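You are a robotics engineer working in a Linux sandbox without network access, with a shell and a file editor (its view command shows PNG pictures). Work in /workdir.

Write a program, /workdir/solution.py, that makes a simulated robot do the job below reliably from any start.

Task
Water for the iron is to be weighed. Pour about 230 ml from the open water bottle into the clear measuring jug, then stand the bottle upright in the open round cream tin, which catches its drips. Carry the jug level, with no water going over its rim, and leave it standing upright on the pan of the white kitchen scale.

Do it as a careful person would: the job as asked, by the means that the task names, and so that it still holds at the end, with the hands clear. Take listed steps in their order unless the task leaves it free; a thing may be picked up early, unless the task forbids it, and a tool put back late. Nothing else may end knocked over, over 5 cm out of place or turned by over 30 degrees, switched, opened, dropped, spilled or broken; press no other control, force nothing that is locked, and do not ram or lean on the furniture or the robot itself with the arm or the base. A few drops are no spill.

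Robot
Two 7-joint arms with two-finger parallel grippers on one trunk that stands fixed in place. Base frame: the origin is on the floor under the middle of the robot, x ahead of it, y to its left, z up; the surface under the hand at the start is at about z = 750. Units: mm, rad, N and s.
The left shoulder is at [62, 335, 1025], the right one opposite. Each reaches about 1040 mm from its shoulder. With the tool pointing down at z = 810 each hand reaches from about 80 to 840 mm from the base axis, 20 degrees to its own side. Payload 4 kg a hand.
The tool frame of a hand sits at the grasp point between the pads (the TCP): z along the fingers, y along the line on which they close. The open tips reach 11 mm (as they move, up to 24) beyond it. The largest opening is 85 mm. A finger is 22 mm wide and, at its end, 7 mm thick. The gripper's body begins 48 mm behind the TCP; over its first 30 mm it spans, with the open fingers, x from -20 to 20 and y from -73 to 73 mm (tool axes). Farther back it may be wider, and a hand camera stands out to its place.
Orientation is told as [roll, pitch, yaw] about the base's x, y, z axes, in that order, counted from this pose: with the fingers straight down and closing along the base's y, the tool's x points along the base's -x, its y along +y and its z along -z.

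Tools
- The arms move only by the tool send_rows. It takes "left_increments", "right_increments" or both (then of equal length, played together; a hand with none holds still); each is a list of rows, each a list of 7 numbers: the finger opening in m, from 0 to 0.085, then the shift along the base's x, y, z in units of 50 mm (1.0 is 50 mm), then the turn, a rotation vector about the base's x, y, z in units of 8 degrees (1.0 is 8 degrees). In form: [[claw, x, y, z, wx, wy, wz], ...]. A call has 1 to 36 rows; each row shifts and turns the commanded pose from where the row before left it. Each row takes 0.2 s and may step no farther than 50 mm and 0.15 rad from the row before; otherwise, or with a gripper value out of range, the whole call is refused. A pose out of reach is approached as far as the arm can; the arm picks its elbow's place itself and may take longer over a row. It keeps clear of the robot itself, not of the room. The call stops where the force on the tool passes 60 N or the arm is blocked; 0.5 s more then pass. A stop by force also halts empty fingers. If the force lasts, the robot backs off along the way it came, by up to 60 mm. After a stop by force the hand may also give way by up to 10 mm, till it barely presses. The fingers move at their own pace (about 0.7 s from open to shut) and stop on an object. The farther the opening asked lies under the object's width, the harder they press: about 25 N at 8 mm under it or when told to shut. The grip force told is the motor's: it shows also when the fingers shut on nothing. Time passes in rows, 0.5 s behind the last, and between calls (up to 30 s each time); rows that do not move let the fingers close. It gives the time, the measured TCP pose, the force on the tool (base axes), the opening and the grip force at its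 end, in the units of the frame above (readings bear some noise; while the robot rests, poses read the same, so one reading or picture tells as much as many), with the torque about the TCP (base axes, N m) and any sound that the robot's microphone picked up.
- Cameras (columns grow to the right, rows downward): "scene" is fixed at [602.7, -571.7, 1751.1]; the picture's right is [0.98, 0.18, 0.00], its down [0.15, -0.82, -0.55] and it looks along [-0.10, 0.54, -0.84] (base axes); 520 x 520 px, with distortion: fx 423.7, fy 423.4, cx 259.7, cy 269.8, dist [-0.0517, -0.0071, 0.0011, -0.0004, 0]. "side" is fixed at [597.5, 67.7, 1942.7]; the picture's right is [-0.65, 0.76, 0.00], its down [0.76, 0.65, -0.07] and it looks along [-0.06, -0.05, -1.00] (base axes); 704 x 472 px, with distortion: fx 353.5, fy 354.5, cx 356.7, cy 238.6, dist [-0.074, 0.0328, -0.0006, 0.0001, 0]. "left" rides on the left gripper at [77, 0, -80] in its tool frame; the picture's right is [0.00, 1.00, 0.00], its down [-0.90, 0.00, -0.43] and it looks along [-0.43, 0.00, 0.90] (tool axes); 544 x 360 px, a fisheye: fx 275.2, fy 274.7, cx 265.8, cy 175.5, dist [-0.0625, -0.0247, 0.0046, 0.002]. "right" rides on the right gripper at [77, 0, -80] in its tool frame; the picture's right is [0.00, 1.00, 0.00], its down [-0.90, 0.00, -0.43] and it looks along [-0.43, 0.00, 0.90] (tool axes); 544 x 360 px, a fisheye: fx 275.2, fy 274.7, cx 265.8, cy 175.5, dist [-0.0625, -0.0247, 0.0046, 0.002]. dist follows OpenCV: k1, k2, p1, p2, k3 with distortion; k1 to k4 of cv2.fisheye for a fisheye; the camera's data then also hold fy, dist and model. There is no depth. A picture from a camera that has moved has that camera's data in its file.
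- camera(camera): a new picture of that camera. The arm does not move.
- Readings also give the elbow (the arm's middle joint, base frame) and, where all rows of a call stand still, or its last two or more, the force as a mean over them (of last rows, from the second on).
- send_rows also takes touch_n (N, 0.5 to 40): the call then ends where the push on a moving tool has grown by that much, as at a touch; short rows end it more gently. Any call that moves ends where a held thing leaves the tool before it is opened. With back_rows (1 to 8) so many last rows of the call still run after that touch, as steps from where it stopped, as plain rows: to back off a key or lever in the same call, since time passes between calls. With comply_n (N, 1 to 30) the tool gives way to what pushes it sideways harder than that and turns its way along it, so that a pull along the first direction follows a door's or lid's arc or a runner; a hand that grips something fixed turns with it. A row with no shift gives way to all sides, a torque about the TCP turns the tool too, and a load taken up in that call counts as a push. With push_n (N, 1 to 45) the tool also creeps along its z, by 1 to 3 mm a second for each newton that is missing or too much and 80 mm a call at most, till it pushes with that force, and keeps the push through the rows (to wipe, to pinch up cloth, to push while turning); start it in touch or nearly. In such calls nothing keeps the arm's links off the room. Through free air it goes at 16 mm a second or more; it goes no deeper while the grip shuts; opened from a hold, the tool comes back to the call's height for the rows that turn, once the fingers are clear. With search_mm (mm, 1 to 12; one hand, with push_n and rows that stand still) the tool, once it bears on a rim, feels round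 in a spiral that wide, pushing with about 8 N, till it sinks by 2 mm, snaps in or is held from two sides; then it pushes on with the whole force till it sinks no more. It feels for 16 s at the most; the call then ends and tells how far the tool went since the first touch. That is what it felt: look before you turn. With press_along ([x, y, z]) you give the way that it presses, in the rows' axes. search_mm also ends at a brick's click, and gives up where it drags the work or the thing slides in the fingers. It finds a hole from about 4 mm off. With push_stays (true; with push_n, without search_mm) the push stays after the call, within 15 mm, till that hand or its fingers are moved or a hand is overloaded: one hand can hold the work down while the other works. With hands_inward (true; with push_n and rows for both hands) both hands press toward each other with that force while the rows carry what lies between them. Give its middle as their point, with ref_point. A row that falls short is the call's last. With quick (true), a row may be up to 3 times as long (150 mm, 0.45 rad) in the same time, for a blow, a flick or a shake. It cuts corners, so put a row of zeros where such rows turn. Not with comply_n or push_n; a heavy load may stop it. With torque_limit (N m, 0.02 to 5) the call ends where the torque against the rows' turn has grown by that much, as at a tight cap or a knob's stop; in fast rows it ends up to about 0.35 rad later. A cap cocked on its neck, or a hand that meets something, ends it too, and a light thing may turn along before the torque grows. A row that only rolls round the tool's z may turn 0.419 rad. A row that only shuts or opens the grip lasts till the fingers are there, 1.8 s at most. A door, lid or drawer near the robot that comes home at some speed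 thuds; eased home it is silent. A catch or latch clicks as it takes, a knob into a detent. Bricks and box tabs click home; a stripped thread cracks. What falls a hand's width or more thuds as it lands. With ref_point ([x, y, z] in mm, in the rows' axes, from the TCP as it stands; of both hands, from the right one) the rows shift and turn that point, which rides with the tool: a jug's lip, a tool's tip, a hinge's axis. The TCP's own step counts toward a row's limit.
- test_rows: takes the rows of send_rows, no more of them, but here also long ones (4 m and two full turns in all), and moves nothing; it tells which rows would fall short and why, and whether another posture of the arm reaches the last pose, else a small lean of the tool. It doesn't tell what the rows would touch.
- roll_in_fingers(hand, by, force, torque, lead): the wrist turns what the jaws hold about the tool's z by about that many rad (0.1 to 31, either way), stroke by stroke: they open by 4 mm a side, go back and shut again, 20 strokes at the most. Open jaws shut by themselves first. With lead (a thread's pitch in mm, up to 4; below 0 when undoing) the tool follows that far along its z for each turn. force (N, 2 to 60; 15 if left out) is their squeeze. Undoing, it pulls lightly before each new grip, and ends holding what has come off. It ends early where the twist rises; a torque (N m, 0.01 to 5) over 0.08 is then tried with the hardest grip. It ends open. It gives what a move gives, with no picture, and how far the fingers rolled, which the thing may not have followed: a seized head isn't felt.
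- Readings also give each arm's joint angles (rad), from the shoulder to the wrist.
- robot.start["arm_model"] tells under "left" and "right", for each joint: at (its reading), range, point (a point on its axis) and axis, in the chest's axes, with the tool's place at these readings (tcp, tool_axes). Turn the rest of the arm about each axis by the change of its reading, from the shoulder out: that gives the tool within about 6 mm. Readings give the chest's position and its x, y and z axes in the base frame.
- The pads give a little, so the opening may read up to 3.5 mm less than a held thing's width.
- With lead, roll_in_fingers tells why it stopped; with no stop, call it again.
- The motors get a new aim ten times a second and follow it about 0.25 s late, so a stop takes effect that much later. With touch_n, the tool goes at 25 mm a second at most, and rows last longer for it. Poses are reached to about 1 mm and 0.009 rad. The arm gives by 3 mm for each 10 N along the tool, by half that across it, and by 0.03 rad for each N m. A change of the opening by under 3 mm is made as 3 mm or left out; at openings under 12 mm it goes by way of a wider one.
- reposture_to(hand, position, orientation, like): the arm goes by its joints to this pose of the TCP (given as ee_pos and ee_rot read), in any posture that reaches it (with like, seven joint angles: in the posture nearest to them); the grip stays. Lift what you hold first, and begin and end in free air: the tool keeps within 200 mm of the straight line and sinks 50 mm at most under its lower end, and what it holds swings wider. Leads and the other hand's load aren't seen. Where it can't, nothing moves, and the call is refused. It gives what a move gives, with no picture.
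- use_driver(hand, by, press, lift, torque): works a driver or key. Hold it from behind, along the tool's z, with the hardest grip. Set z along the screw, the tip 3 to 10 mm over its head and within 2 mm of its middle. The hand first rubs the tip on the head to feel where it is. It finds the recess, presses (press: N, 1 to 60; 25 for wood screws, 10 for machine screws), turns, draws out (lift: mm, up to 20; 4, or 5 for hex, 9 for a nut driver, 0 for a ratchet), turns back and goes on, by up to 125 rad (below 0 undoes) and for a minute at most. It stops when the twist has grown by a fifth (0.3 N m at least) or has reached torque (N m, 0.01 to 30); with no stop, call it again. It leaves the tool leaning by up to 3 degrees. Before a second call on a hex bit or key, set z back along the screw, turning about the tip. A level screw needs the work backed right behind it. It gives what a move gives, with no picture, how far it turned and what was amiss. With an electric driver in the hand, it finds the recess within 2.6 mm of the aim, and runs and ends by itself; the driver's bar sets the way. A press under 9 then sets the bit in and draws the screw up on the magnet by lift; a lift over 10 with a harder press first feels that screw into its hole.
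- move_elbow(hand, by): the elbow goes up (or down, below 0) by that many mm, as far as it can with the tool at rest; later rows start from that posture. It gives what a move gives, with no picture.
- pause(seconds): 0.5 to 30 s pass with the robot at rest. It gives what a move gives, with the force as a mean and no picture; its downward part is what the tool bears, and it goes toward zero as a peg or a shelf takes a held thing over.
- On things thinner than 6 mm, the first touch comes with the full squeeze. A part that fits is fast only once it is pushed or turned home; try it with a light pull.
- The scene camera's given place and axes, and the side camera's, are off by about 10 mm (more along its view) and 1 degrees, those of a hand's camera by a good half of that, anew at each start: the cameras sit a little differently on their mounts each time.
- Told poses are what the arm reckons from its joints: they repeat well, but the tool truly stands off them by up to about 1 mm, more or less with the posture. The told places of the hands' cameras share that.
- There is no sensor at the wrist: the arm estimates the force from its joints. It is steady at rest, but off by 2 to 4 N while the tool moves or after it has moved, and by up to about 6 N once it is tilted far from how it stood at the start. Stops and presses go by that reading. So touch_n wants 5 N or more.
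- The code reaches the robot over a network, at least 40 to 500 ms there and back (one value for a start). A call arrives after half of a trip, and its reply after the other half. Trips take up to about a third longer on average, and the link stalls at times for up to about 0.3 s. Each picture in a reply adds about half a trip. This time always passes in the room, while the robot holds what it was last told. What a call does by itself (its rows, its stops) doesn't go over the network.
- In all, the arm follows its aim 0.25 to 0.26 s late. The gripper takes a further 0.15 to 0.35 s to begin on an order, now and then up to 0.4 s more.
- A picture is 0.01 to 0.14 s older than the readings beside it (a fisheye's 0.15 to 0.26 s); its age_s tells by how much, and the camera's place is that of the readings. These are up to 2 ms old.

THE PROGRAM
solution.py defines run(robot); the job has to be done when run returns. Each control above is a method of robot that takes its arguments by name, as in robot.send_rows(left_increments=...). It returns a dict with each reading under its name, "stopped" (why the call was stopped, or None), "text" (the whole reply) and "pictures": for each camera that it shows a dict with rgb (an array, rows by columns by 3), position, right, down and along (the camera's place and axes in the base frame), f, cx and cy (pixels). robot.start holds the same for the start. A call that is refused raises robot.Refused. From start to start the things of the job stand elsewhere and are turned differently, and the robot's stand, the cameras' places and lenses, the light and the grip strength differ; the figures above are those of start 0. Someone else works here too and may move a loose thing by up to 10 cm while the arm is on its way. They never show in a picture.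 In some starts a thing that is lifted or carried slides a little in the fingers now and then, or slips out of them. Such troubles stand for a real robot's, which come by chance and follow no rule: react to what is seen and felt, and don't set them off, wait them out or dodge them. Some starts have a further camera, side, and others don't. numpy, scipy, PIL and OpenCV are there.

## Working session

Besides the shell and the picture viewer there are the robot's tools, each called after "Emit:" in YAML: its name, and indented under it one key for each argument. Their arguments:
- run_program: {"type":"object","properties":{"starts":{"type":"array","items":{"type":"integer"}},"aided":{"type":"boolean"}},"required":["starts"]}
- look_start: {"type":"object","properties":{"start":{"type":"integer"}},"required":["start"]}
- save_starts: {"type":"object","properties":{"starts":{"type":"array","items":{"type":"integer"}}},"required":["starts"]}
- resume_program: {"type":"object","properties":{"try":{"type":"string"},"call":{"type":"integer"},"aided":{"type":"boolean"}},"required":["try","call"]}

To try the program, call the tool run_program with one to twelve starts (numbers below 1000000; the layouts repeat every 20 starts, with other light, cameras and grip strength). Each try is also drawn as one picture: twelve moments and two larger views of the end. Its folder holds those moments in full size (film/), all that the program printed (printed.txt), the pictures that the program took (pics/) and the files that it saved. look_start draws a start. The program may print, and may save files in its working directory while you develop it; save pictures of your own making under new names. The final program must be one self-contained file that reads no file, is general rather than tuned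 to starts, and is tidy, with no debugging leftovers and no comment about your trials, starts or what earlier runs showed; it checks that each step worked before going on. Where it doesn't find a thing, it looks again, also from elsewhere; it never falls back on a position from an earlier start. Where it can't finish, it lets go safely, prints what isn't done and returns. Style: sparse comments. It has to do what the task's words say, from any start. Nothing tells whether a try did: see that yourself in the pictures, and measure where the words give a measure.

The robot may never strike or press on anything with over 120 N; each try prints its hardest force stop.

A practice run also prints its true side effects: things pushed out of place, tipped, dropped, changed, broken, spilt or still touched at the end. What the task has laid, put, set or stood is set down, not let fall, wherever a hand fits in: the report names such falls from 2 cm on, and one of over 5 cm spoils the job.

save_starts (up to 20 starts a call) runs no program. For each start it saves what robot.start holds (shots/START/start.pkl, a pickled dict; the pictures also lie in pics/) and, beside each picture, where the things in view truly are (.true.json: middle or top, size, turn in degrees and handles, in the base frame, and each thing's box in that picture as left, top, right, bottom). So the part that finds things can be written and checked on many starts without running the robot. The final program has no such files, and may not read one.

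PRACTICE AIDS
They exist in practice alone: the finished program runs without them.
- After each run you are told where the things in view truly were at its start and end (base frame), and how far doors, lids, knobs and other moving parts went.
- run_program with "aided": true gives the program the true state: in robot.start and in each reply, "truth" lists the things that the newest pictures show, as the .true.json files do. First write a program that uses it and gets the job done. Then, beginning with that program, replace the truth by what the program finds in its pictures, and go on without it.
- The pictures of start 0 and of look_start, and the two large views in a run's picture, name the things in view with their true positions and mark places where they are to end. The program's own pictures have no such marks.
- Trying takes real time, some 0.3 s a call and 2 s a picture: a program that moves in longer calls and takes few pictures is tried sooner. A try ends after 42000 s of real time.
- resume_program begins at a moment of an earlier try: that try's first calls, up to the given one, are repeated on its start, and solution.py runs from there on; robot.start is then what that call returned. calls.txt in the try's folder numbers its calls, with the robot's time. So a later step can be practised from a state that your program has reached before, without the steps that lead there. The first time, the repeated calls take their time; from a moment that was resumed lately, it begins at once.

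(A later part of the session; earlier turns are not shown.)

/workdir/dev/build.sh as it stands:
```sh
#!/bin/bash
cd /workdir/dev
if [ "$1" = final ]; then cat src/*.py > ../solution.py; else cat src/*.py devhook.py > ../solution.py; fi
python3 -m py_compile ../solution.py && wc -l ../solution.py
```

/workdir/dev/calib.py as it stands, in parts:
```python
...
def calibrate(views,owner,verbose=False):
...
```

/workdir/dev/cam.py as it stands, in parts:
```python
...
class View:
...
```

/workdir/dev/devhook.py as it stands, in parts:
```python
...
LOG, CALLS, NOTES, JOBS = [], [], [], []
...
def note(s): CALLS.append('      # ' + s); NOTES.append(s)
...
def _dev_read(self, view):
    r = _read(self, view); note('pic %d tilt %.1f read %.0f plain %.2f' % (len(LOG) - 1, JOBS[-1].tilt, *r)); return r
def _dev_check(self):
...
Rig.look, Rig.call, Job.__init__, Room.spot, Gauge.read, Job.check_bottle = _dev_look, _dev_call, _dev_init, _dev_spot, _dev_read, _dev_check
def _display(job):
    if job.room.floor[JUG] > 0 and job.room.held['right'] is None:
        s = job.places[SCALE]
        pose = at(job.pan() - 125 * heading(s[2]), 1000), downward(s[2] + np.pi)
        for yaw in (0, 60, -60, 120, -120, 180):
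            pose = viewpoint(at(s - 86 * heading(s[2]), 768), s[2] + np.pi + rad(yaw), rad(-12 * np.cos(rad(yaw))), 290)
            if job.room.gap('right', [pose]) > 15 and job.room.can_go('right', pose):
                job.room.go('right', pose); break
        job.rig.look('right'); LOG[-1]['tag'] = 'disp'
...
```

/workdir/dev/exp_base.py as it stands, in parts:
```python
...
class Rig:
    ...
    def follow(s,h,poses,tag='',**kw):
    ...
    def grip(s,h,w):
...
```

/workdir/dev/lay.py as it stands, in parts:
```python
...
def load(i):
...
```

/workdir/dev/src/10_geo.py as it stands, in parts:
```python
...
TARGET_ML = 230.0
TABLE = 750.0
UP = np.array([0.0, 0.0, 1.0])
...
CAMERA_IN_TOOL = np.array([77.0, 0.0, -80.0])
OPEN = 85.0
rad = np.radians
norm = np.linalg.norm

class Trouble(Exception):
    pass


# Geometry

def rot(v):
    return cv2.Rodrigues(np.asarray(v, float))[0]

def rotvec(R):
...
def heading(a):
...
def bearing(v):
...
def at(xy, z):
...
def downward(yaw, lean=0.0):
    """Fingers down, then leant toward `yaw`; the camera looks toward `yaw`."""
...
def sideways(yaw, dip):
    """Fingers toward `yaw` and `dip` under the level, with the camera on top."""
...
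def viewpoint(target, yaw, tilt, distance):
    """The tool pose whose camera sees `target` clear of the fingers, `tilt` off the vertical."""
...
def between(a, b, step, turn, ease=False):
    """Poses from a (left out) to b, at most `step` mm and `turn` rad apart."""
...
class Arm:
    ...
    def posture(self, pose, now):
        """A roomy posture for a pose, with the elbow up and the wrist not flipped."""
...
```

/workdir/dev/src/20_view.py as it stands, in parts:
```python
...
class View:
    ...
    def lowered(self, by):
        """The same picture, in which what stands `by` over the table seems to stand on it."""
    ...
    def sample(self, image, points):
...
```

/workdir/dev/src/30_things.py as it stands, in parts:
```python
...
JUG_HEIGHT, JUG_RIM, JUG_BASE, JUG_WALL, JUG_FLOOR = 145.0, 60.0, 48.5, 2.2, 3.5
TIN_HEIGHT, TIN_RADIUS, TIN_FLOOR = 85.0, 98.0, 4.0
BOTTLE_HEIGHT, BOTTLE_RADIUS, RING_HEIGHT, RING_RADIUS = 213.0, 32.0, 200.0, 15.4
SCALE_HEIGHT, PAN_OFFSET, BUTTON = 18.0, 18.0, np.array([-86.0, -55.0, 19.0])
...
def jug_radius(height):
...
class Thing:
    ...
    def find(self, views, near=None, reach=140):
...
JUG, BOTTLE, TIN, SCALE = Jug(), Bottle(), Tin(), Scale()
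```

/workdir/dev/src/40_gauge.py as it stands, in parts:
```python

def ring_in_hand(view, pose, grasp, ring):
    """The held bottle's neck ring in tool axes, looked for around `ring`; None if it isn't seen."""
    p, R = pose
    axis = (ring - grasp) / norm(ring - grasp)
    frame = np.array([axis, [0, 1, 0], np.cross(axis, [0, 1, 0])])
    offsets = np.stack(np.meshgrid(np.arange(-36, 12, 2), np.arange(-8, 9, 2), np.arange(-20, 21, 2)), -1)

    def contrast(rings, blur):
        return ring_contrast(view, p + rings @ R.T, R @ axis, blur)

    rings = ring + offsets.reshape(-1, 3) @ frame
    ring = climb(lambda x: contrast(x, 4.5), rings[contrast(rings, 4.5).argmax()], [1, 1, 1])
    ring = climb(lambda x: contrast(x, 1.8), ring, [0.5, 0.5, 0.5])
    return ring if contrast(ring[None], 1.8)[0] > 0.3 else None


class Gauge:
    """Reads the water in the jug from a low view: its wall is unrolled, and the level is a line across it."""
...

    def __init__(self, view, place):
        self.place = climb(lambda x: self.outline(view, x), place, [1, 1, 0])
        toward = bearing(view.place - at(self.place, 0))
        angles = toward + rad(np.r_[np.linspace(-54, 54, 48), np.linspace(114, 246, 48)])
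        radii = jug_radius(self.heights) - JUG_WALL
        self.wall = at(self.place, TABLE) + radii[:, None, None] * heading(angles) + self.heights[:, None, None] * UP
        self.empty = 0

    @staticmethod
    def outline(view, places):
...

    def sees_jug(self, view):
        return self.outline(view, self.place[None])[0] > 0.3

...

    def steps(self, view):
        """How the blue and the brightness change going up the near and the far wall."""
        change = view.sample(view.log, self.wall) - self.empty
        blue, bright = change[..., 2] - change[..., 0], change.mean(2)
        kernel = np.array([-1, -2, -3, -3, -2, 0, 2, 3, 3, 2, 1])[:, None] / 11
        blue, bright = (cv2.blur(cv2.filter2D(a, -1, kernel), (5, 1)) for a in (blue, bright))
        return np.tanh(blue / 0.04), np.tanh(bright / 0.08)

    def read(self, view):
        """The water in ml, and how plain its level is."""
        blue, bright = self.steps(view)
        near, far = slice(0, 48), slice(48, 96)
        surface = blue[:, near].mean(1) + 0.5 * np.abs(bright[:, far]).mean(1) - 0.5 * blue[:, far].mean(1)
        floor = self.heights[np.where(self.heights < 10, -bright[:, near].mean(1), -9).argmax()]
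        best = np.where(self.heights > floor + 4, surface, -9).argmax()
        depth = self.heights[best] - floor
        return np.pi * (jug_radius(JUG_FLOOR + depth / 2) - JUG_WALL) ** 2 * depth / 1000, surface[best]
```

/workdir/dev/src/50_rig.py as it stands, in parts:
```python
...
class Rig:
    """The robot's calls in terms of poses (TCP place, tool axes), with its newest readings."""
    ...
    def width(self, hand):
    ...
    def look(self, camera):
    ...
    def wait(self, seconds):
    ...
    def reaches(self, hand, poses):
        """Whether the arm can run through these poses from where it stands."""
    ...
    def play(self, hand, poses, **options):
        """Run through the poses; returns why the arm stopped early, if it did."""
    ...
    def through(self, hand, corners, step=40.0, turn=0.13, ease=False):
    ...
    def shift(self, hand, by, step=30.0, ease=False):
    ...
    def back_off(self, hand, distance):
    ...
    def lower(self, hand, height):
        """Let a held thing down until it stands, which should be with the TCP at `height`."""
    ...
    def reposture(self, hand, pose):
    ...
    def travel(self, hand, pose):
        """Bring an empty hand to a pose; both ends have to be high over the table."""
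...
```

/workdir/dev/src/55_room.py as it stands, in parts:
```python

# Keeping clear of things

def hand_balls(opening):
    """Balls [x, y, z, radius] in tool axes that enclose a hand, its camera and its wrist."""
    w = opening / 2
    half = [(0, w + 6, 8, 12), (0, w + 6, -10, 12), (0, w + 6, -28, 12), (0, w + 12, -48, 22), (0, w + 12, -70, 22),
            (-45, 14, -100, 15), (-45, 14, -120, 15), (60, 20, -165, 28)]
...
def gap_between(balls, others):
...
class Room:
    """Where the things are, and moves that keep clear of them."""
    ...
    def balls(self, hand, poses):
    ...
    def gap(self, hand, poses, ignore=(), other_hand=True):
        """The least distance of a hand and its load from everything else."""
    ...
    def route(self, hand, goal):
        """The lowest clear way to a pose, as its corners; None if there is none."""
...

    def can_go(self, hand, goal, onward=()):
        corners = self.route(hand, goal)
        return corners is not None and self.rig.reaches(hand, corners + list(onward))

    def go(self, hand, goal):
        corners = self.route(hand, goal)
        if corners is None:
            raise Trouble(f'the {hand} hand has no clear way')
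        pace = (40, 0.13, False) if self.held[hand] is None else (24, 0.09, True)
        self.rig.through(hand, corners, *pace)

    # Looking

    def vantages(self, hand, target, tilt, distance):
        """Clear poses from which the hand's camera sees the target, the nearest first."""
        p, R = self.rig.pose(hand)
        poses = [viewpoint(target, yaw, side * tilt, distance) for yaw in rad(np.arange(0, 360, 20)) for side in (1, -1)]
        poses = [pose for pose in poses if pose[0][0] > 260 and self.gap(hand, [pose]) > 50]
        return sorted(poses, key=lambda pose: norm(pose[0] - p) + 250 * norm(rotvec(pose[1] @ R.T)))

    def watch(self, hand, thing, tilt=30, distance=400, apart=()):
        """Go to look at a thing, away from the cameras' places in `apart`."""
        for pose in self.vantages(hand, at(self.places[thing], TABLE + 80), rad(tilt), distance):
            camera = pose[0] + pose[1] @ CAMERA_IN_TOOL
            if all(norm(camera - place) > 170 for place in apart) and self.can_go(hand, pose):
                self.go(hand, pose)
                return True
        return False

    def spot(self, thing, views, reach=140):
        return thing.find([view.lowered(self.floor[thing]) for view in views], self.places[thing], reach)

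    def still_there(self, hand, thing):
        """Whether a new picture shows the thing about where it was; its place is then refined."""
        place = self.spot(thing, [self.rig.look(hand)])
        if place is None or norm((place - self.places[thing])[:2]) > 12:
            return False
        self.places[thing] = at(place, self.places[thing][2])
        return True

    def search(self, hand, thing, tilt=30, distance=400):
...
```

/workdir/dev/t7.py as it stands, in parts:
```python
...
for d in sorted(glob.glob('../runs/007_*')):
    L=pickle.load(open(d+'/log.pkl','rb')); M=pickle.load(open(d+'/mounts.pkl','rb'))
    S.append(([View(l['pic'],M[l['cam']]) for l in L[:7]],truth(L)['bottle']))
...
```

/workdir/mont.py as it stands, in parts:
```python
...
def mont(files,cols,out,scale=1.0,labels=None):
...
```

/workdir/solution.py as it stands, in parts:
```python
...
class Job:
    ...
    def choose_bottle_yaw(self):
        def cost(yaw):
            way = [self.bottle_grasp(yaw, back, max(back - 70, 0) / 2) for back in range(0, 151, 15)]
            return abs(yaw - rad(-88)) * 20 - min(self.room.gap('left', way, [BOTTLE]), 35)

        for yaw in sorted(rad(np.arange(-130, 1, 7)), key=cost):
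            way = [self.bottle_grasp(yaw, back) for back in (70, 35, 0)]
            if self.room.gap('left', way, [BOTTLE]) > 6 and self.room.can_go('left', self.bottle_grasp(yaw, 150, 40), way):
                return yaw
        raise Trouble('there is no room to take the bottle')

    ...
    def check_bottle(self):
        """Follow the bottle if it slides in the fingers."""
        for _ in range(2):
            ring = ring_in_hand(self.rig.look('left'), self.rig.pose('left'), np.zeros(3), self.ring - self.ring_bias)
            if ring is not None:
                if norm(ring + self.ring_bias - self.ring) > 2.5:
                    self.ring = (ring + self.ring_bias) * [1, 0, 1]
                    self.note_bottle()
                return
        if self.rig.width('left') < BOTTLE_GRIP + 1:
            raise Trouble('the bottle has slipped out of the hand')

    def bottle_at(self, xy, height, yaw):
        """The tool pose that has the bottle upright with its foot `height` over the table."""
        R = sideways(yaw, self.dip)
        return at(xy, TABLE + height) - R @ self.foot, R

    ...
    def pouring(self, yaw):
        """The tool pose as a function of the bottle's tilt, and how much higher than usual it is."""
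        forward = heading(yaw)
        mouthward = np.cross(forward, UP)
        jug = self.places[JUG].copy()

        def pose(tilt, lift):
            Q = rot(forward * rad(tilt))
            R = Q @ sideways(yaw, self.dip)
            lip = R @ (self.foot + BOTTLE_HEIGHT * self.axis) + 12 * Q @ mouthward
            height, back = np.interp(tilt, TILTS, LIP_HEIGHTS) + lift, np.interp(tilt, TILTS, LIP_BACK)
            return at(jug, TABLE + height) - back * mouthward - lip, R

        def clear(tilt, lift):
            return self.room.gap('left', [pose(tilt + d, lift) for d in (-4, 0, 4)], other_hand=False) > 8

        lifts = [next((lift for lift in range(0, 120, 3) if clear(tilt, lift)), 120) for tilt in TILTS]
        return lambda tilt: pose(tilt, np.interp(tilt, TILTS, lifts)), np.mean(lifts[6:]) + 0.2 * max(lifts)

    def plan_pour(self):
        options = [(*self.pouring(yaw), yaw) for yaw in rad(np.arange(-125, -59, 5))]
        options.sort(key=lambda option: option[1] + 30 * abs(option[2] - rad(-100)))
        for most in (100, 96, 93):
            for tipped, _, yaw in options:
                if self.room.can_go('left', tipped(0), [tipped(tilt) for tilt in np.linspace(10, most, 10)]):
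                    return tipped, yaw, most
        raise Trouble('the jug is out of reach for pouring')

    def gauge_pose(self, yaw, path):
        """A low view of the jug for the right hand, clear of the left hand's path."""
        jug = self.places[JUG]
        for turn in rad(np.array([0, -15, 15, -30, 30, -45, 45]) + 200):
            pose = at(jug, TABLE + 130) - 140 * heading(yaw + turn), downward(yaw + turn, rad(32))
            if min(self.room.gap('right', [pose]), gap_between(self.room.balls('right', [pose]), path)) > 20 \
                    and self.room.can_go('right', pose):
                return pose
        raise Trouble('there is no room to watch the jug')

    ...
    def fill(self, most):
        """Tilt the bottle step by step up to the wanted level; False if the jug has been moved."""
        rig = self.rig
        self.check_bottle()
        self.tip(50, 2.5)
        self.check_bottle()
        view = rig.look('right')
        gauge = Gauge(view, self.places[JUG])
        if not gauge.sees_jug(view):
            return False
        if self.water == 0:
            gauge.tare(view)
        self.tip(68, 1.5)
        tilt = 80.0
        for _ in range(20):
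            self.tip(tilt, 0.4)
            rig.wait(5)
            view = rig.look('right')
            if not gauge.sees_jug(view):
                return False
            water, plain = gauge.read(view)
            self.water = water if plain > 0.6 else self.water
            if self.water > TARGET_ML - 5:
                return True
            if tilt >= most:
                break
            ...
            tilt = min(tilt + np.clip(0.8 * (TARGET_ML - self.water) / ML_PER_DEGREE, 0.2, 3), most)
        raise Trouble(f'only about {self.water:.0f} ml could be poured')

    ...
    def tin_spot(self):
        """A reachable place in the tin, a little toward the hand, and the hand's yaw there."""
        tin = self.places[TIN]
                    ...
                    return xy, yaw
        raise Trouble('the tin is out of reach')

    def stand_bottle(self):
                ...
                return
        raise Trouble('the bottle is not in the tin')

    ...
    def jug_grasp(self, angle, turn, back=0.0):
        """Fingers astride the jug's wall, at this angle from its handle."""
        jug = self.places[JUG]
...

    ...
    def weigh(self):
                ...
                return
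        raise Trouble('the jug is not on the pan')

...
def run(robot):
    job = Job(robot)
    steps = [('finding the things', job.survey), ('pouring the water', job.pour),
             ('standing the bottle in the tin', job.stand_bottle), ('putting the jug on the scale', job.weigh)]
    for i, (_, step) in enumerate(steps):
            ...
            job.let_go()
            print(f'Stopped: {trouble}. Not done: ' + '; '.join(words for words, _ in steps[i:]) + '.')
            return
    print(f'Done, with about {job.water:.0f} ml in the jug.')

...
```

```bash
cd /workdir/dev; python3 - <<'E'
p='src/10_geo.py'; s=open(p).read()
s=s.replace('''class Trouble(Exception):
    pass
''','''class Trouble(Exception):
    """A step did not work. `lost` is the thing that has to be found anew, if any."""

    def __init__(self, words, lost=None):
        super().__init__(words)
        self.lost = lost
''')
open(p,'w').write(s)

p='src/55_room.py'; s=open(p).read()
a=s.index("    def can_go(")
s=s[:a]+'''    def can_go(self, hand, goal, onward=()):
        corners = self.route(hand, goal)
        return corners is not None and self.rig.reaches(hand, corners + list(onward))

    def choose(self, hand, options, way):
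        """The first option whose way (goal, onward poses) the arm can take, if need be from a fresh posture."""
        for fresh in (False, True):
            if fresh and (self.held[hand] or not self.rest(hand)):
                break
            for option in options:
                if self.can_go(hand, *way(option)):
                    return option
        return None

    def go(self, hand, goal):
        corners = self.route(hand, goal)
        if corners is None:
            raise Trouble(f'the {hand} hand has no clear way')
        pace = (40, 0.13, False) if self.held[hand] is None else (24, 0.09, True)
        self.rig.through(hand, corners, *pace)

    def rest(self, hand):
        """Bring an empty hand high up on its own side, in a roomy posture."""
        p, R = self.rig.pose(hand)
        if p[2] < REST[hand][0][2]:
            self.rig.play(hand, between((p, R), (at(p, REST[hand][0][2]), R), 40, 0.13))
        return self.rig.pose(hand)[0][2] > TABLE + 300 and self.rig.reposture(hand, REST[hand])

    # Looking

    def vantages(self, hand, thing):
        """Clear poses from which the hand's camera sees the thing, the nearest first."""
        p, R = self.rig.pose(hand)
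        target = at(self.places[thing], TABLE + 80)
        far = np.clip((norm((target - self.rig.arms[hand].points[1])[:2]) - 600) / 300, 0, 1)
        tilt, distance = rad(30 + 20 * far), 400 + 140 * far
        poses = [viewpoint(target, yaw, side * tilt, distance) for yaw in rad(np.arange(0, 360, 15)) for side in (1, -1)]
        poses = [pose for pose in poses if pose[0][0] > 260 and self.gap(hand, [pose]) > 50
                 and norm(pose[0] - 310 * pose[1][:, 2] - self.rig.arms[hand].points[1]) < 730]
        return sorted(poses, key=lambda pose: norm(pose[0] - p) + 250 * norm(rotvec(pose[1] @ R.T)))

    def watch(self, hand, thing, seen_from=()):
        """Go where the thing can be seen, away from the places it was seen from."""
        poses = [(p, R) for p, R in self.vantages(hand, thing)
                 if all(norm(p + R @ CAMERA_IN_TOOL - place) > 130 for place in seen_from)]
        pose = self.choose(hand, poses[:10], lambda pose: (pose,)) if poses else None
        if pose is not None:
            self.go(hand, pose)
        return pose is not None

    def spot(self, thing, views, reach=140):
        return thing.find([view.lowered(self.floor[thing]) for view in views], self.places[thing], reach)

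    def confirm(self, thing, views, within=12):
        """Make sure that new views show the thing about where it was, and refine its place."""
        place = self.spot(thing, views)
        if place is None or norm((place - self.places[thing])[:2]) > within:
            raise Trouble(f'the {thing.name} is not where it was', thing)
        self.places[thing] = at(place, self.places[thing][2])

    def search(self, thing):
        """Find a thing anew, from several sides, with the hands that are free."""
        views = []
        for hand in ('left', 'right') if thing in (BOTTLE, TIN) else ('right', 'left'):
            for _ in range(3):
                if self.held[hand] or not self.watch(hand, thing, [view.place for view in views]):
                    break
                views.append(self.rig.look(hand))
                place = self.spot(thing, views, 200) if len(views) > 1 else None
                if place is not None:
                    self.places[thing] = place
                    return
        raise Trouble(f'the {thing.name} is not to be found standing', thing)
'''
s=s.replace('''# Keeping clear of things
''','''# Keeping clear of things

REST = {'left': (np.array([520.0, 380, 1150]), downward(rad(90), rad(-30))),
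        'right': (np.array([430.0, -230, 1130]), downward(rad(130), rad(8)))}

''')
open(p,'w').write(s)
E
cat > src/60_job.py <<'E'


# The job

SURVEY = (('right', (420, -160), -10, 12, 380), ('left', (820, 130), 0, 38, 450), ('left', (520, 110), 50, 12, 400),
          ('left', (580, 40), 95, -30, 440), ('right', (540, -120), -90, 15, 390), ('right', (390, 80), -170, 8, 390),
          ('right', (420, 90), -250, 35, 430))
SECOND_SURVEY = (('right', (330, -60), -220, 20, 460), ('right', (560, -60), -160, 20, 460),
                 ('left', (700, 150), 100, -20, 480), ('left', (400, 160), 70, -10, 460))
DIP, GRASP_HEIGHT, BOTTLE_GRIP = rad(22), 111.0, 50.5
TILTS = np.array([0, 15, 30, 45, 55, 65, 72, 79, 86, 93, 100.0])
LIP_HEIGHTS = np.array([245, 245, 240, 228, 212, 196, 186, 176, 168, 165, 165.0])
LIP_BACK = np.array([170, 140, 100, 55, 28, 20, 20, 20, 20, 20, 20.0])
ML_PER_DEGREE = 22.0
PINCH_DEPTH, CARRY_HEIGHT = 24.0, 42.0


class Job:
    def __init__(self, robot):
        self.rig = Rig(robot)
        self.room = Room(self.rig)
        self.places, self.held = self.room.places, self.room.held
        self.shots = []
        self.water, self.tilt, self.pouring_tilt, self.tipped = 0.0, 0.0, 80.0, None

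    def survey(self):
        rig = self.rig
        for hand, xy, yaw, tilt, distance in SECOND_SURVEY if self.shots else SURVEY:
            pose = viewpoint(at(xy, TABLE + 50), rad(yaw), rad(tilt), distance)
            if hand in dict(self.shots) or not rig.reposture(hand, pose):
                rig.travel(hand, pose)
            self.shots.append((hand, rig.look(hand)))
        rig.travel('right', REST['right'])
        rig.mounts = calibrate(self.shots) or {}
        if not rig.mounts and len(self.shots) == len(SURVEY):
            raise Trouble('the cameras do not agree')
        for thing in (JUG, BOTTLE, TIN, SCALE):
            place = thing.find([view for _, view in self.shots])
            if place is None:
                raise Trouble(f'the {thing.name} is not to be seen')
            self.places[thing] = place

    def release(self, hand, distance):
        self.rig.grip(hand, OPEN)
        self.held[hand], self.room.load[hand] = None, np.empty((0, 4))
        self.rig.back_off(hand, distance)

    def holds(self, hand):
        return self.rig.width(hand) > self.rig.opening[hand] + 1.5

    # The bottle in the left hand

    def bottle_grasp(self, yaw, back=0.0):
        R = sideways(yaw, DIP)
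        return at(self.places[BOTTLE], TABLE + GRASP_HEIGHT + max(back - 70, 0) / 2) - back * R[:, 2], R

    def take_bottle(self):
        rig, room = self.rig, self.room
        gaps = {yaw: room.gap('left', [self.bottle_grasp(yaw, back) for back in range(0, 151, 15)], [BOTTLE])
                for yaw in rad(np.arange(-130, 1, 7))}
        yaws = sorted((yaw for yaw in gaps if gaps[yaw] > 6), key=lambda yaw: 20 * abs(yaw - rad(-88)) - min(gaps[yaw], 35))
        yaw = room.choose('left', yaws, lambda yaw: (self.bottle_grasp(yaw, 150), [self.bottle_grasp(yaw)]))
        if yaw is None:
            raise Trouble('there is no room to take the bottle')
        room.go('left', self.bottle_grasp(yaw, 150))
        room.confirm(BOTTLE, [rig.look('left')])
        rig.through('left', [self.bottle_grasp(yaw, 70)], 25, ease=True)
        room.confirm(BOTTLE, [rig.look('left')])
        rig.through('left', [self.bottle_grasp(yaw, 55), self.bottle_grasp(yaw)], 14)
        rig.grip('left', BOTTLE_GRIP)
        expected = rig.pose('left')[1].T @ UP * (RING_HEIGHT - GRASP_HEIGHT)
        ring = ring_in_hand(rig.look('left'), rig.pose('left'), expected)
        if ring is None or norm(ring - expected) > 13 or not self.holds('left'):
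            raise Trouble('the bottle is not between the fingers', BOTTLE)
        self.held['left'], self.ring_bias = BOTTLE, expected - ring
        self.note_ring(expected)
        rig.shift('left', 30 * UP, 8, True)
        self.check_bottle()

    def note_ring(self, ring):
        self.ring, self.axis = ring, ring / norm(ring)
        self.dip = np.arctan2(-self.axis[2], self.axis[0])
        self.foot = ring - RING_HEIGHT * self.axis
        self.room.load['left'] = np.array([[*(self.foot + h * self.axis), r] for h, r in
                                           ((20, 32), (55, 32), (90, 32), (125, 32), (155, 26), (180, 18), (200, 16))])

    def check_bottle(self):
        """Follow the bottle if it slides in the fingers."""
        ring = ring_in_hand(self.rig.look('left'), self.rig.pose('left'), self.ring - self.ring_bias)
        if not self.holds('left'):
            raise Trouble('the bottle has slipped out of the hand')
        if ring is not None and norm(ring + self.ring_bias - self.ring) > 2.5:
            self.note_ring((ring + self.ring_bias) * [1, 0, 1])

    def bottle_at(self, xy, height, yaw):
        """The tool pose that has the bottle upright with its foot `height` over the table."""
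        R = sideways(yaw, self.dip)
        return at(xy, TABLE + height) - R @ self.foot, R

    # Pouring

    def pouring(self, yaw):
        """The tool pose as a function of the bottle's tilt, and how much higher than usual it is."""
        forward = heading(yaw)
        mouthward = np.cross(forward, UP)
        jug = self.places[JUG].copy()

        def pose(tilt, lift):
            Q = rot(forward * rad(tilt))
            R = Q @ sideways(yaw, self.dip)
            lip = R @ (self.foot + BOTTLE_HEIGHT * self.axis) + 12 * Q @ mouthward
            height, back = np.interp(tilt, TILTS, LIP_HEIGHTS) + lift, np.interp(tilt, TILTS, LIP_BACK)
            return at(jug, TABLE + height) - back * mouthward - lip, R

        def clear(tilt, lift):
            return self.room.gap('left', [pose(tilt + d, lift) for d in (-4, 0, 4)], other_hand=False) > 8

        lifts = [next((lift for lift in range(0, 120, 3) if clear(tilt, lift)), 120) for tilt in TILTS]
        return lambda tilt: pose(tilt, np.interp(tilt, TILTS, lifts)), np.mean(lifts[6:]) + 0.2 * max(lifts)

    def plan_pour(self):
        options = [(*self.pouring(yaw), yaw) for yaw in rad(np.arange(-125, -59, 5))]
        options.sort(key=lambda option: option[1] + 30 * abs(option[2] - rad(-100)))
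        for most in (98, 93):
            for tipped, _, yaw in options:
                if self.room.can_go('left', tipped(0), [tipped(tilt) for tilt in np.linspace(10, most, 10)]):
                    return tipped, yaw, most
        raise Trouble('the jug is out of reach for pouring')

    def place_gauge(self, yaw):
        """Give the right hand a low view of the jug, clear of the left hand's path."""
        room, path = self.room, self.room.balls('left', map(self.tipped, TILTS))
        poses = [(at(self.places[JUG], TABLE + 130) - 140 * heading(a), downward(a, rad(32)))
                 for a in yaw + rad(200 + np.array([0, -15, 15, -30, 30, -45, 45]))]
        poses = [pose for pose in poses
                 if min(room.gap('right', [pose]), gap_between(room.balls('right', [pose]), path)) > 20]
        pose = room.choose('right', poses, lambda pose: (pose,))
        if pose is None:
            raise Trouble('there is no room to watch the jug')
        room.go('right', pose)

    def tip(self, tilt, step):
        tilts = np.linspace(self.tilt, tilt, max(int(np.ceil(abs(tilt - self.tilt) / step)), 1) + 1)[1:]
        self.tilt = max(self.tilt, tilt)
        self.rig.follow('left', between(self.rig.pose('left'), self.tipped(tilts[0]), 8, 0.08)
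                        + [self.tipped(t) for t in tilts[1:]])
        self.tilt = tilt

    def pour(self):
        rig, room = self.rig, self.room
        if not self.held['left']:
            self.take_bottle()
        room.watch('right', JUG)
        room.confirm(JUG, [rig.look('right')])
        self.tipped, yaw, most = self.plan_pour()
        room.go('left', self.tipped(0))
        self.place_gauge(yaw)
        self.check_bottle()
        self.tip(50, 2.5)
        self.check_bottle()
        gauge = Gauge(rig.look('right'), self.places[JUG], self.water == 0)
        self.tip(68, 1.5)
        tilt = self.pouring_tilt
        while self.water < TARGET_ML - 5:
            if self.tilt >= most:
                raise Trouble(f'only about {self.water:.0f} ml could be poured')
            self.check_bottle()
            self.pouring_tilt = min(tilt, most)
            self.tip(self.pouring_tilt, 0.4)
            rig.wait(5)
            self.water = gauge.read(rig.look('right')) or self.water
            tilt += np.clip(0.8 * (TARGET_ML - self.water) / ML_PER_DEGREE, 0.2, 3)
        self.tip(0, 3)

    # The bottle into the tin

    def stand_bottle(self):
        rig, room = self.rig, self.room
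        if not self.held['left'] and not self.bottle_in_tin():
            room.floor[BOTTLE] = 0.0
            self.take_bottle()
        if self.held['left']:
            room.watch('right', TIN)
            room.confirm(TIN, [rig.look('right')])
            self.check_bottle()
            xy, yaw = self.tin_spot()
            room.go('left', self.bottle_at(xy, TIN_HEIGHT + 35, yaw))
            self.check_bottle()
            room.confirm(TIN, [rig.look('right')])
            rig.through('left', [self.bottle_at(xy, TIN_HEIGHT + 15, yaw)], 10)
            if rig.lower('left', self.bottle_at(xy, TIN_FLOOR, yaw)[0][2]) > 25:
                rig.through('left', [self.bottle_at(xy, TIN_HEIGHT + 35, yaw)], 10)
                raise Trouble('the bottle does not go into the tin', TIN)
            self.places[BOTTLE], room.floor[BOTTLE] = xy, TIN_FLOOR
            self.release('left', 130)
        views = [rig.look('left'), rig.look('right')]
        room.confirm(TIN, views, 100)
        room.confirm(BOTTLE, views, 40)
        if not self.bottle_in_tin():
            raise Trouble('the bottle is not in the tin')
        room.rest('left')

    def bottle_in_tin(self):
        return norm((self.places[BOTTLE] - self.places[TIN])[:2]) < TIN_RADIUS - 20

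    def tin_spot(self):
        """A reachable place in the tin, a little toward the hand, and the hand's yaw there."""
        tin = at(self.places[TIN], 0)
        yaws = bearing(tin - self.rig.arms['left'].points[1]) + rad(np.array([0, -20, 20, -40]))
        spots = [(tin - nearer * heading(yaw), yaw) for nearer in (12, 38) for yaw in yaws]
        spot = self.room.choose('left', spots, lambda s: (self.bottle_at(s[0], TIN_HEIGHT + 35, s[1]),
                                                          [self.bottle_at(s[0], 0, s[1])]))
        if spot is None:
            raise Trouble('the tin is out of reach')
        return spot

    # The jug onto the scale

    def jug_foot(self):
        return at(self.places[JUG], TABLE + self.room.floor[JUG])

    def pan(self):
        return at(self.places[SCALE] + PAN_OFFSET * heading(self.places[SCALE][2]), TABLE + SCALE_HEIGHT)

    def jug_grasp(self, angle, turn, back=0.0):
        """Fingers astride the jug's wall, at this angle from its handle."""
        angle += self.places[JUG][2]
        taper = np.arctan2(JUG_RIM - JUG_BASE, JUG_HEIGHT)
        R = rot(np.cross(UP, heading(angle)) * taper) @ downward(angle + turn)
        height = JUG_HEIGHT - PINCH_DEPTH
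        return self.jug_foot() + height * UP + (jug_radius(height) - 1) * heading(angle) - back * R[:, 2], R

    def take_jug(self):
        rig, room = self.rig, self.room
        carry = self.pan() - self.jug_foot()

        def effort(grasp):
            return norm(rotvec(self.jug_grasp(*grasp)[1] @ rig.pose('right')[1].T)) + 2 * abs(abs(grasp[0]) - np.pi / 2)

        def way(grasp):
            p, R = self.jug_grasp(*grasp)
            shifts = (0, CARRY_HEIGHT * UP, carry + 25 * UP, carry, carry + 150 * UP)
            return self.jug_grasp(*grasp, 150), [(p + shift, R) for shift in shifts]

        grasps = [(angle, turn) for angle in rad([90, -90, 70, -70, 108, -108]) for turn in rad([90, -90])]
        grasps = [grasp for grasp in grasps if room.gap('right', [self.jug_grasp(*grasp)], [JUG]) > 10]
        grasp = room.choose('right', sorted(grasps, key=effort), way)
        if grasp is None:
            raise Trouble('the jug is out of reach')
        room.go('right', self.jug_grasp(*grasp, 150))
        room.confirm(JUG, [rig.look('right')])
        rig.through('right', [self.jug_grasp(*grasp, 70)], 25, ease=True)
        room.confirm(JUG, [rig.look('right')])
        rig.through('right', [self.jug_grasp(*grasp)], 14)
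        rig.grip('right', 0)
        if not 2 < rig.width('right') < 10:
            raise Trouble('the jug is not between the fingers', JUG)
        self.held['right'], self.jug_offset = JUG, rig.pose('right')[0] - self.jug_foot()

    def carry_jug(self, xy, step):
        pose = at(xy, TABLE + CARRY_HEIGHT) + self.jug_offset, self.rig.pose('right')[1]
        self.rig.through('right', [pose], step, ease=True)
        if not self.holds('right'):
            raise Trouble('the jug has slipped out of the hand')

    def note_jug(self):
        """Take the jug to be standing under the right hand."""
        self.places[JUG] = at(self.rig.pose('right')[0] - self.jug_offset, self.places[JUG][2])
        offset = at(self.places[JUG] - self.places[SCALE], 0) @ rot(UP * self.places[SCALE][2])
        self.room.floor[JUG] = SCALE_HEIGHT if (np.abs(offset[:2]) < [110, 85]).all() else 0.0

    def jug_on_pan(self):
        return self.room.floor[JUG] > 0 and norm((self.jug_foot() - self.pan())[:2]) < 18

    def weigh(self):
        rig, room = self.rig, self.room
        if not self.held['right'] and not self.jug_on_pan():
            room.watch('right', SCALE)
            room.confirm(SCALE, [rig.look('right')])
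            self.take_jug()
            self.carry_jug(self.jug_foot(), 8)
        if self.held['right']:
            self.carry_jug(self.pan(), 20)
            room.confirm(SCALE, [rig.look('right')])
            self.note_jug()
            rig.lower('right', self.jug_foot()[2] + self.jug_offset[2])
            self.release('right', 170)
        view = rig.look('right')
        room.confirm(JUG, [view])
        room.confirm(SCALE, [view])
        if not self.jug_on_pan():
            raise Trouble('the jug is not on the pan')
        rig.shift('right', 60 * UP)

    # When something goes wrong

    def persist(self, step):
        trouble = None
        for _ in range(7):
            try:
                if trouble is not None:
                    self.recover(getattr(trouble, 'lost', None))
                return step()
            except (Trouble, self.rig.robot.Refused) as new:
                trouble = new
        raise trouble

    def recover(self, lost):
        """Right the bottle, clear the empty hands, and find what is lost."""
        rig, room = self.rig, self.room
        if self.tilt > 0 and self.holds('left'):
            self.tip(0, 3)
        self.tilt = 0.0
        for hand, thing in self.held.items():
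            if thing and not self.holds(hand):
                lost = thing
                p, R = rig.pose(hand)
                if thing is JUG:
                    self.note_jug()
                else:
                    self.places[BOTTLE] = at(p + R @ self.foot, 0)
                self.release(hand, 120)
            elif not thing and rig.pose(hand)[0][2] < TABLE + 200:
                self.release(hand, 100)
        if lost:
            room.search(lost)

    def let_go(self):
        pass


def run(robot):
    job = Job(robot)
    steps = [('finding the things', job.survey), ('pouring the water', job.pour),
             ('standing the bottle in the tin', job.stand_bottle), ('putting the jug on the scale', job.weigh)]
    for i, (_, step) in enumerate(steps):
        try:
            job.persist(step)
        except (Trouble, robot.Refused) as trouble:
            job.let_go()
            print(f'Stopped: {trouble}. Not done: ' + '; '.join(words for words, _ in steps[i:]) + '.')
            return
    print(f'Done, with about {job.water:.0f} ml in the jug.')
E
python3 - <<'E'
p='/workdir/dev/src/40_gauge.py'; s=open(p).read()
s=s.replace("def ring_in_hand(view, pose, grasp, ring):","def ring_in_hand(view, pose, ring):").replace("axis = (ring - grasp) / norm(ring - grasp)","axis = ring / norm(ring)")
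s=s.replace("def __init__(self, view, place):","def __init__(self, view, place, is_empty):")
s=s.replace("        self.empty = 0\n","        self.check(view)\n        self.empty = view.sample(view.log, self.wall) if is_empty else 0\n")
a=s.index("    def sees_jug"); b=s.index("    def steps")
s=s[:a]+'''    def check(self, view):
        if self.outline(view, self.place[None])[0] < 0.3:
            raise Trouble('the jug is not under the bottle', JUG)

'''+s[b:]
s=s.replace('''        """The water in ml, and how plain its level is."""
''','''        """The water in ml; None while no level is plain to see."""
        self.check(view)
''')
s=s.replace('''        return np.pi * (jug_radius(JUG_FLOOR + depth / 2) - JUG_WALL) ** 2 * depth / 1000, surface[best]''','''        self.plain = surface[best]
        if surface[best] < 0.6:
            return None
        return np.pi * (jug_radius(JUG_FLOOR + depth / 2) - JUG_WALL) ** 2 * depth / 1000''')
open(p,'w').write(s)
p='/workdir/dev/devhook.py'; s=open(p).read()
s=s.replace("note('pic %d tilt %.1f read %.0f plain %.2f' % (len(LOG) - 1, JOBS[-1].tilt, *r))","note('pic %d tilt %.1f read %.0f plain %.2f outline %.2f' % (len(LOG) - 1, JOBS[-1].tilt, r or -1, self.plain, self.outline(view, self.place[None])[0]))")
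s=s.replace("def _display(job):","""_tinit = Trouble.__init__
def _dev_trouble(self, words, lost=None): _tinit(self, words, lost); note('pic %d TROUBLE %s' % (len(LOG) - 1, words)); print('trouble:', words[:150])
Trouble.__init__ = _dev_trouble
def _display(job):""")
open(p,'w').write(s)
E
./build.sh
```

```text
1264 ../solution.py
```

Emit:
run_program:
  starts: [1,3]
  aided: true

```text
start 1: the program ran to its end; ended at 225 s after 102 calls; force stops 0; side effects: none; picture: runs/010_start1/film.png
truly, at the start (base frame, mm): water bottle middle [439.0, 43.0, 856.0], turned 2.0 degrees; measuring jug middle [273.0, 175.0, 822.0], turned 102.0 degrees; button tin top [818.0, 129.0, 754.0], turned 180.0 degrees; kitchen scale pan top [328.0, -170.0, 768.0], turned -90.0 degrees; kitchen scale middle [310.0, -170.0, 759.0], turned -90.0 degrees; top dotted square middle [566.0, -142.0, 755.0], its own corners [[428.0, -56.0, 754.0], [460.0, -257.0, 755.0], [700.0, -232.0, 755.0], [679.0, -25.0, 753.0]], 100% lying open; dotted square middle [565.0, -137.0, 753.0], its own corners [[444.0, -35.0, 752.0], [463.0, -263.0, 754.0], [700.0, -238.0, 753.0], [653.0, -14.0, 752.0]], 100% lying open; dotted square middle [567.0, -145.0, 754.0], its own corners [[430.0, -57.0, 753.0], [460.0, -261.0, 754.0], [701.0, -237.0, 754.0], [678.0, -26.0, 752.0]], 100% lying open; dotted square middle [565.0, -138.0, 752.0], its own corners [[444.0, -34.0, 751.0], [467.0, -268.0, 752.0], [703.0, -238.0, 752.0], [648.0, -11.0, 751.0]], 100% lying open; dotted square middle [567.0, -147.0, 753.0], its own corners [[429.0, -55.0, 751.0], [460.0, -267.0, 753.0], [702.0, -240.0, 753.0], [678.0, -25.0, 751.0]], 100% lying open; dotted square middle [566.0, -148.0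, 752.0], its own corners [[429.0, -57.0, 751.0], [458.0, -271.0, 752.0], [698.0, -240.0, 751.0], [677.0, -26.0, 751.0]], 100% lying open; dotted square middle [565.0, -134.0, 751.0], its own corners [[443.0, -30.0, 750.0], [466.0, -265.0, 751.0], [702.0, -233.0, 751.0], [651.0, -8.0, 750.0]], 100% lying open; kitchen scale tare button middle [224.0, -225.0, 769.0], slid to -0.0 (shut 0.0, open 2.0)
truly, at the end (base frame, mm): water bottle middle [804.0, 134.0, 860.0], turned 89.0 degrees; measuring jug middle [325.0, -157.0, 840.0], turned 105.0 degrees; button tin top [818.0, 129.0, 754.0], turned 180.0 degrees; kitchen scale pan top [328.0, -170.0, 768.0], turned -90.0 degrees; kitchen scale tare button middle [224.0, -225.0, 769.0], slid to -0.0 (shut 0.0, open 2.0); kitchen scale middle [310.0, -170.0, 759.0], turned -90.0 degrees; lid middle [620.0, 200.0, 756.0], turned -90.0 degrees
truly, parts that move: kitchen scale tare button slides from 0 (shut) to 2 (open) mm: -0 at the start, -0 to -0 on the way, -0 at the end; iron steam knob turns from 0 (shut) to 90 (open) degrees: 0 at the start, 0 to 0 on the way, 0 at the end; iron filler flap turns from 0 (shut) to 100 (open) degrees: -0 at the start, -0 to -0 on the way, -0 at the end
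Done, with about 234 ml in the jug.

start 3: the program ran to its end; ended at 197 s after 107 calls; force stops 0; side effects: none; picture: runs/010_start3/film.png
truly, at the start (base frame, mm): water bottle middle [539.0, -14.0, 856.0], turned -106.0 degrees; measuring jug middle [310.0, 108.0, 822.0], turned 106.0 degrees; button tin top [926.0, 88.0, 754.0], turned -58.0 degrees; kitchen scale pan top [328.0, -220.0, 768.0], turned -90.0 degrees; kitchen scale middle [310.0, -220.0, 759.0], turned -90.0 degrees; top dotted square middle [566.0, -193.0, 755.0], its own corners [[428.0, -106.0, 754.0], [460.0, -307.0, 755.0], [700.0, -282.0, 755.0], [679.0, -75.0, 753.0]], 100% lying open; dotted square middle [565.0, -187.0, 753.0], its own corners [[444.0, -85.0, 752.0], [463.0, -313.0, 754.0], [700.0, -288.0, 753.0], [653.0, -64.0, 752.0]], 100% lying open; dotted square middle [567.0, -195.0, 754.0], its own corners [[430.0, -107.0, 753.0], [460.0, -311.0, 754.0], [701.0, -287.0, 754.0], [678.0, -76.0, 752.0]], 100% lying open; dotted square middle [565.0, -188.0, 752.0], its own corners [[444.0, -84.0, 751.0], [467.0, -319.0, 752.0], [703.0, -288.0, 752.0], [648.0, -61.0, 751.0]], 100% lying open; dotted square middle [565.0, -184.0, 751.0], its own corners [[443.0, -80.0, 750.0], [466.0, -315.0, 751.0], [702.0, -283.0, 751.0], [651.0, -58.0, 750.0]], 100% lying open; dotted square middle [567.0, -197.0, 753.0], its own corners [[429.0, -105.0, 751.0], [460.0, -317.0, 753.0], [702.0, -291.0, 753.0], [678.0, -75.0, 751.0]], 100% lying open; dotted square middle [566.0, -198.0, 752.0], its own corners [[429.0, -107.0, 751.0], [458.0, -321.0, 752.0], [698.0, -290.0, 751.0], [677.0, -76.0, 751.0]], 100% lying open; lid middle [620.0, 150.0, 756.0], turned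 -90.0 degrees; kitchen scale tare button middle [224.0, -275.0, 769.0], slid to -0.0 (shut 0.0, open 2.0)
truly, at the end (base frame, mm): water bottle middle [921.0, 94.0, 860.0], turned -33.0 degrees; measuring jug middle [325.0, -206.0, 840.0], turned 104.0 degrees; button tin top [926.0, 88.0, 754.0], turned -58.0 degrees; kitchen scale pan top [328.0, -220.0, 768.0], turned -90.0 degrees; kitchen scale tare button middle [224.0, -275.0, 769.0], slid to -0.0 (shut 0.0, open 2.0); kitchen scale middle [310.0, -220.0, 759.0], turned -90.0 degrees; dotted square middle [565.0, -187.0, 753.0], its own corners [[444.0, -85.0, 752.0], [463.0, -313.0, 754.0], [700.0, -288.0, 753.0], [653.0, -64.0, 752.0]], 100% lying open; top dotted square middle [566.0, -193.0, 755.0], its own corners [[428.0, -106.0, 754.0], [460.0, -307.0, 755.0], [700.0, -282.0, 755.0], [679.0, -75.0, 753.0]], 100% lying open; dotted square middle [565.0, -188.0, 752.0], its own corners [[444.0, -84.0, 751.0], [467.0, -319.0, 752.0], [703.0, -288.0, 752.0], [648.0, -61.0, 751.0]], 100% lying open; dotted square middle [565.0, -184.0, 751.0], its own corners [[443.0, -80.0, 750.0], [466.0, -315.0, 751.0], [702.0, -283.0, 751.0], [651.0, -58.0, 750.0]], 100% lying open; dotted square middle [566.0, -198.0, 752.0], its own corners [[429.0, -107.0, 751.0], [458.0, -321.0, 752.0], [698.0, -290.0, 751.0], [677.0, -76.0, 751.0]], 100% lying open; dotted square middle [567.0, -195.0, 754.0], its own corners [[430.0, -107.0, 753.0], [460.0, -311.0, 754.0], [701.0, -287.0, 754.0], [678.0, -76.0, 752.0]], 100% lying open; dotted square middle [567.0, -197.0, 753.0], its own corners [[429.0, -105.0, 751.0], [460.0, -317.0, 753.0], [702.0, -291.0, 753.0], [678.0, -75.0, 751.0]], 100% lying open; dotted square middle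 [566.0, -197.0, 750.0], its own corners [[431.0, -104.0, 750.0], [456.0, -319.0, 750.0], [701.0, -292.0, 750.0], [676.0, -74.0, 750.0]], 100% lying open
truly, parts that move: kitchen scale tare button slides from 0 (shut) to 2 (open) mm: -0 at the start, -0 to -0 on the way, -0 at the end; iron steam knob turns from 0 (shut) to 90 (open) degrees: 0 at the start, 0 to 0 on the way, 0 at the end; iron filler flap turns from 0 (shut) to 100 (open) degrees: -0 at the start, -0 to -0 on the way, -0 at the end; iron spray button slides from 0 (shut) to 5 (open) mm: -0 at the start, -0 to -0 on the way, -0 at the end
Done, with about 242 ml in the jug.
```

```bash
cd /workdir/dev; cat > rep.py <<'E'
"""rep.py PREFIX... : compact report of dev runs; display crops to v/d.png"""
exec(open('/workdir/dev/tlib.py').read())
import re
ims=[];lab=[]
for pre in sys.argv[1:]:
  for d in sorted(glob.glob(f'/workdir/runs/{pre}*'),key=lambda d:(d.split('_start')[0],int(d.split('start')[-1]))):
    if not os.path.exists(d+'/log.pkl'): continue
    L=pickle.load(open(d+'/log.pkl','rb')); N=open(d+'/notes.txt').read().split('\n'); o=[]
    for n in N:
        m=re.match(r'pic (\d+) spot (\w+) n(\d) (.*) q(.*)',n)
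        if m:
            dd=None if m[4]=='None' else norm([float(x) for x in m[4].strip('[]').split()]); o.append('%s%s%s:%s/%s'%(m[1],m[2][0],'' if m[3]=='1' else m[3],'X' if dd is None else '%.0f'%dd,m[5].lstrip('0')))
        m=re.match(r'pic (\d+) tilt (\S+) read (\S+) plain (\S+) outline (\S+)',n)
        if m: o.append('%s°%s(%s,%s)'%(m[2],m[3],m[4].lstrip('0'),m[5].lstrip('0')))
        if 'SLIDE' in n or 'TROUBLE' in n: o.append(re.sub(r' +',' ',n[4:])[:90])
    mv=open(d+'/moves.txt').read()
    F=[float(x) for x in re.findall(r'left .* w5\d\.\d/(\S+)',mv)]; el=[int(x) for x in re.findall(r'el\[-?\d+, -?\d+, (\d+)\]',mv)]
    print(os.path.basename(d),' '.join(o),'| grip %.0f-%.0f elbow %d'%(min(F or [0]),max(F or [0]),min(el)))
    if L[-1]['tag']=='disp':
        l=L[-1]; v=View(l['pic'],l['mount']); s=l['places']['scale']
        u,w=np.meshgrid(np.arange(40,-40,-.4),np.arange(-68,-104,-.4))
        im=v.sample(v.rgb,at(s,768)+w[...,None]*heading(s[2])+u[...,None]*heading(s[2]+np.pi/2))[:,:,::-1]
        ims.append(np.vstack([np.zeros((18,200,3),np.uint8),cv2.normalize(im.copy(),None,0,255,cv2.NORM_MINMAX)])); lab.append(os.path.basename(d).replace('start','')+' '+''.join(re.findall(r'about (\d+)',open(d+'/printed.txt').read())))
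if ims: mont(ims,min(6,len(ims)),'/workdir/v/d.png',1.0,lab)
E
python3 rep.py 010; grep -A12 "take_jug" ../runs/010_start1/moves.txt | cut -c1-190 | tail -22
```

```text
010_start1 7b:1/.83 8b:1/1.00 10 SLIDE [-2.5 -0.2 3.7] 11j:2/.77 80.0°-1(.51,1.10) 83.0°76(.97,1.11) 86.0°163(1.03,1.06) 88.4°204(1.00,1.03) 89.4°234(1.02,1.07) 25t:3/1.21 27 SLIDE [-5.8 -0. -5.1] 28t:1/1.14 30t2:1/1.18 30b2:5/.74 31s:1/1.44 32j:2/.70 33j:1/.67 34s:1/1.21 35j:3/.70 35s:0/1.38 | grip 14-17 elbow 886
010_start3 7b:2/.78 8b:1/.89 11j:2/1.01 80.0°-1(.57,1.29) 83.0°83(.86,1.32) 86.0°167(.86,1.22) 88.3°215(.91,1.26) 88.8°219(.97,1.24) 89.3°242(.97,1.27) 27t:4/1.21 30t:1/1.16 32t2:4/.98 32b2:2/.74 33s:1/1.69 34j:1/.88 35j:0/.81 36s:1/1.29 37j:3/.79 37s:0/1.43 | grip 16-17 elbow 904
188.2 go<take_jug right p[344, 173, 1022] q[0.9, 0.7, -0.2, 0.9, 0.1, 1.6, -2.5] el[229, -104, 1337] F[-0.1, 0.5, -1.5] w85.3/0.0  
      # pic 32 spot jug n1 [ 1.8 -0.7] q0.70
191.8 take_jug<weigh right p[337, 172, 940] q[1.0, 0.8, -0.2, 1.1, 0.1, 1.4, -2.5] el[232, -97, 1330] F[-0.9, 1.0, -1.1] w85.3/0.0  
      # pic 33 spot jug n1 [0.4 1. ] q0.67
194.4 take_jug<weigh right p[333, 172, 870] q[1.0, 0.8, -0.2, 1.2, 0.1, 1.2, -2.5] el[242, -82, 1312] F[0.1, 1.3, -0.7] w85.3/0.1  
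197.4 grip<take_jug right p[332, 172, 871] q[1.0, 0.8, -0.2, 1.2, 0.1, 1.2, -2.5] el[241, -82, 1313] F[-0.8, 1.6, -0.3] w5.2/27.4  
200.9 carry_jug<weigh right p[333, 172, 913] q[1.0, 0.8, -0.2, 1.1, 0.1, 1.3, -2.5] el[232, -92, 1326] F[1.1, 0.8, -5.9] w5.2/26.9  
207.3 carry_jug<weigh right p[384, -159, 912] q[0.4, 0.4, -0.1, 1.9, 0.0, 1.0, -1.9] el[200, -280, 1419] F[-0.2, 1.1, -4.6] w5.2/27.2  
      # pic 34 spot scale n1 [-0.9  1.1] q1.21
211.0 lower<weigh right p[384, -159, 894] q[0.4, 0.4, -0.1, 1.9, 0.0, 0.9, -1.9] el[211, -275, 1414] F[0.8, 1.2, -3.0] w5.2/27.0 stopped in row 9 (right hand): the force on the tool changed 
212.5 lower<weigh right p[384, -159, 894] q[0.4, 0.4, -0.1, 1.9, 0.0, 0.9, -1.9] el[211, -274, 1414] F[-0.5, 0.5, -3.3] w5.2/27.3 stopped in row 3 (right hand): the force on the tool changed
215.1 grip<release right p[384, -158, 894] q[0.4, 0.4, -0.1, 1.9, 0.0, 0.9, -1.9] el[210, -275, 1414] F[-0.1, 2.1, 0.8] w85.3/0.1  
218.2 shift<back_off right p[397, -156, 1063] q[0.4, 0.2, -0.1, 1.5, 0.0, 1.4, -1.8] el[151, -299, 1434] F[0.5, 1.0, -1.2] w85.3/0.2  
      # pic 35 spot jug n1 [ 2.1 -1.6] q0.70
      # pic 35 spot scale n1 [ 0.4 -0.2] q1.38
220.5 shift<weigh right p[397, -156, 1123] q[0.4, 0.2, -0.1, 1.4, -0.0, 1.6, -1.8] el[145, -301, 1436] F[0.9, -0.2, -1.3] w85.3/0.0  
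224.4 go right p[136, -170, 944] q[0.8, -0.2, -1.0, 2.5, 0.5, 0.9, -2.1] el[17, -387, 1440] F[0.9, 0.4, -0.5] w85.3/0.0  
```

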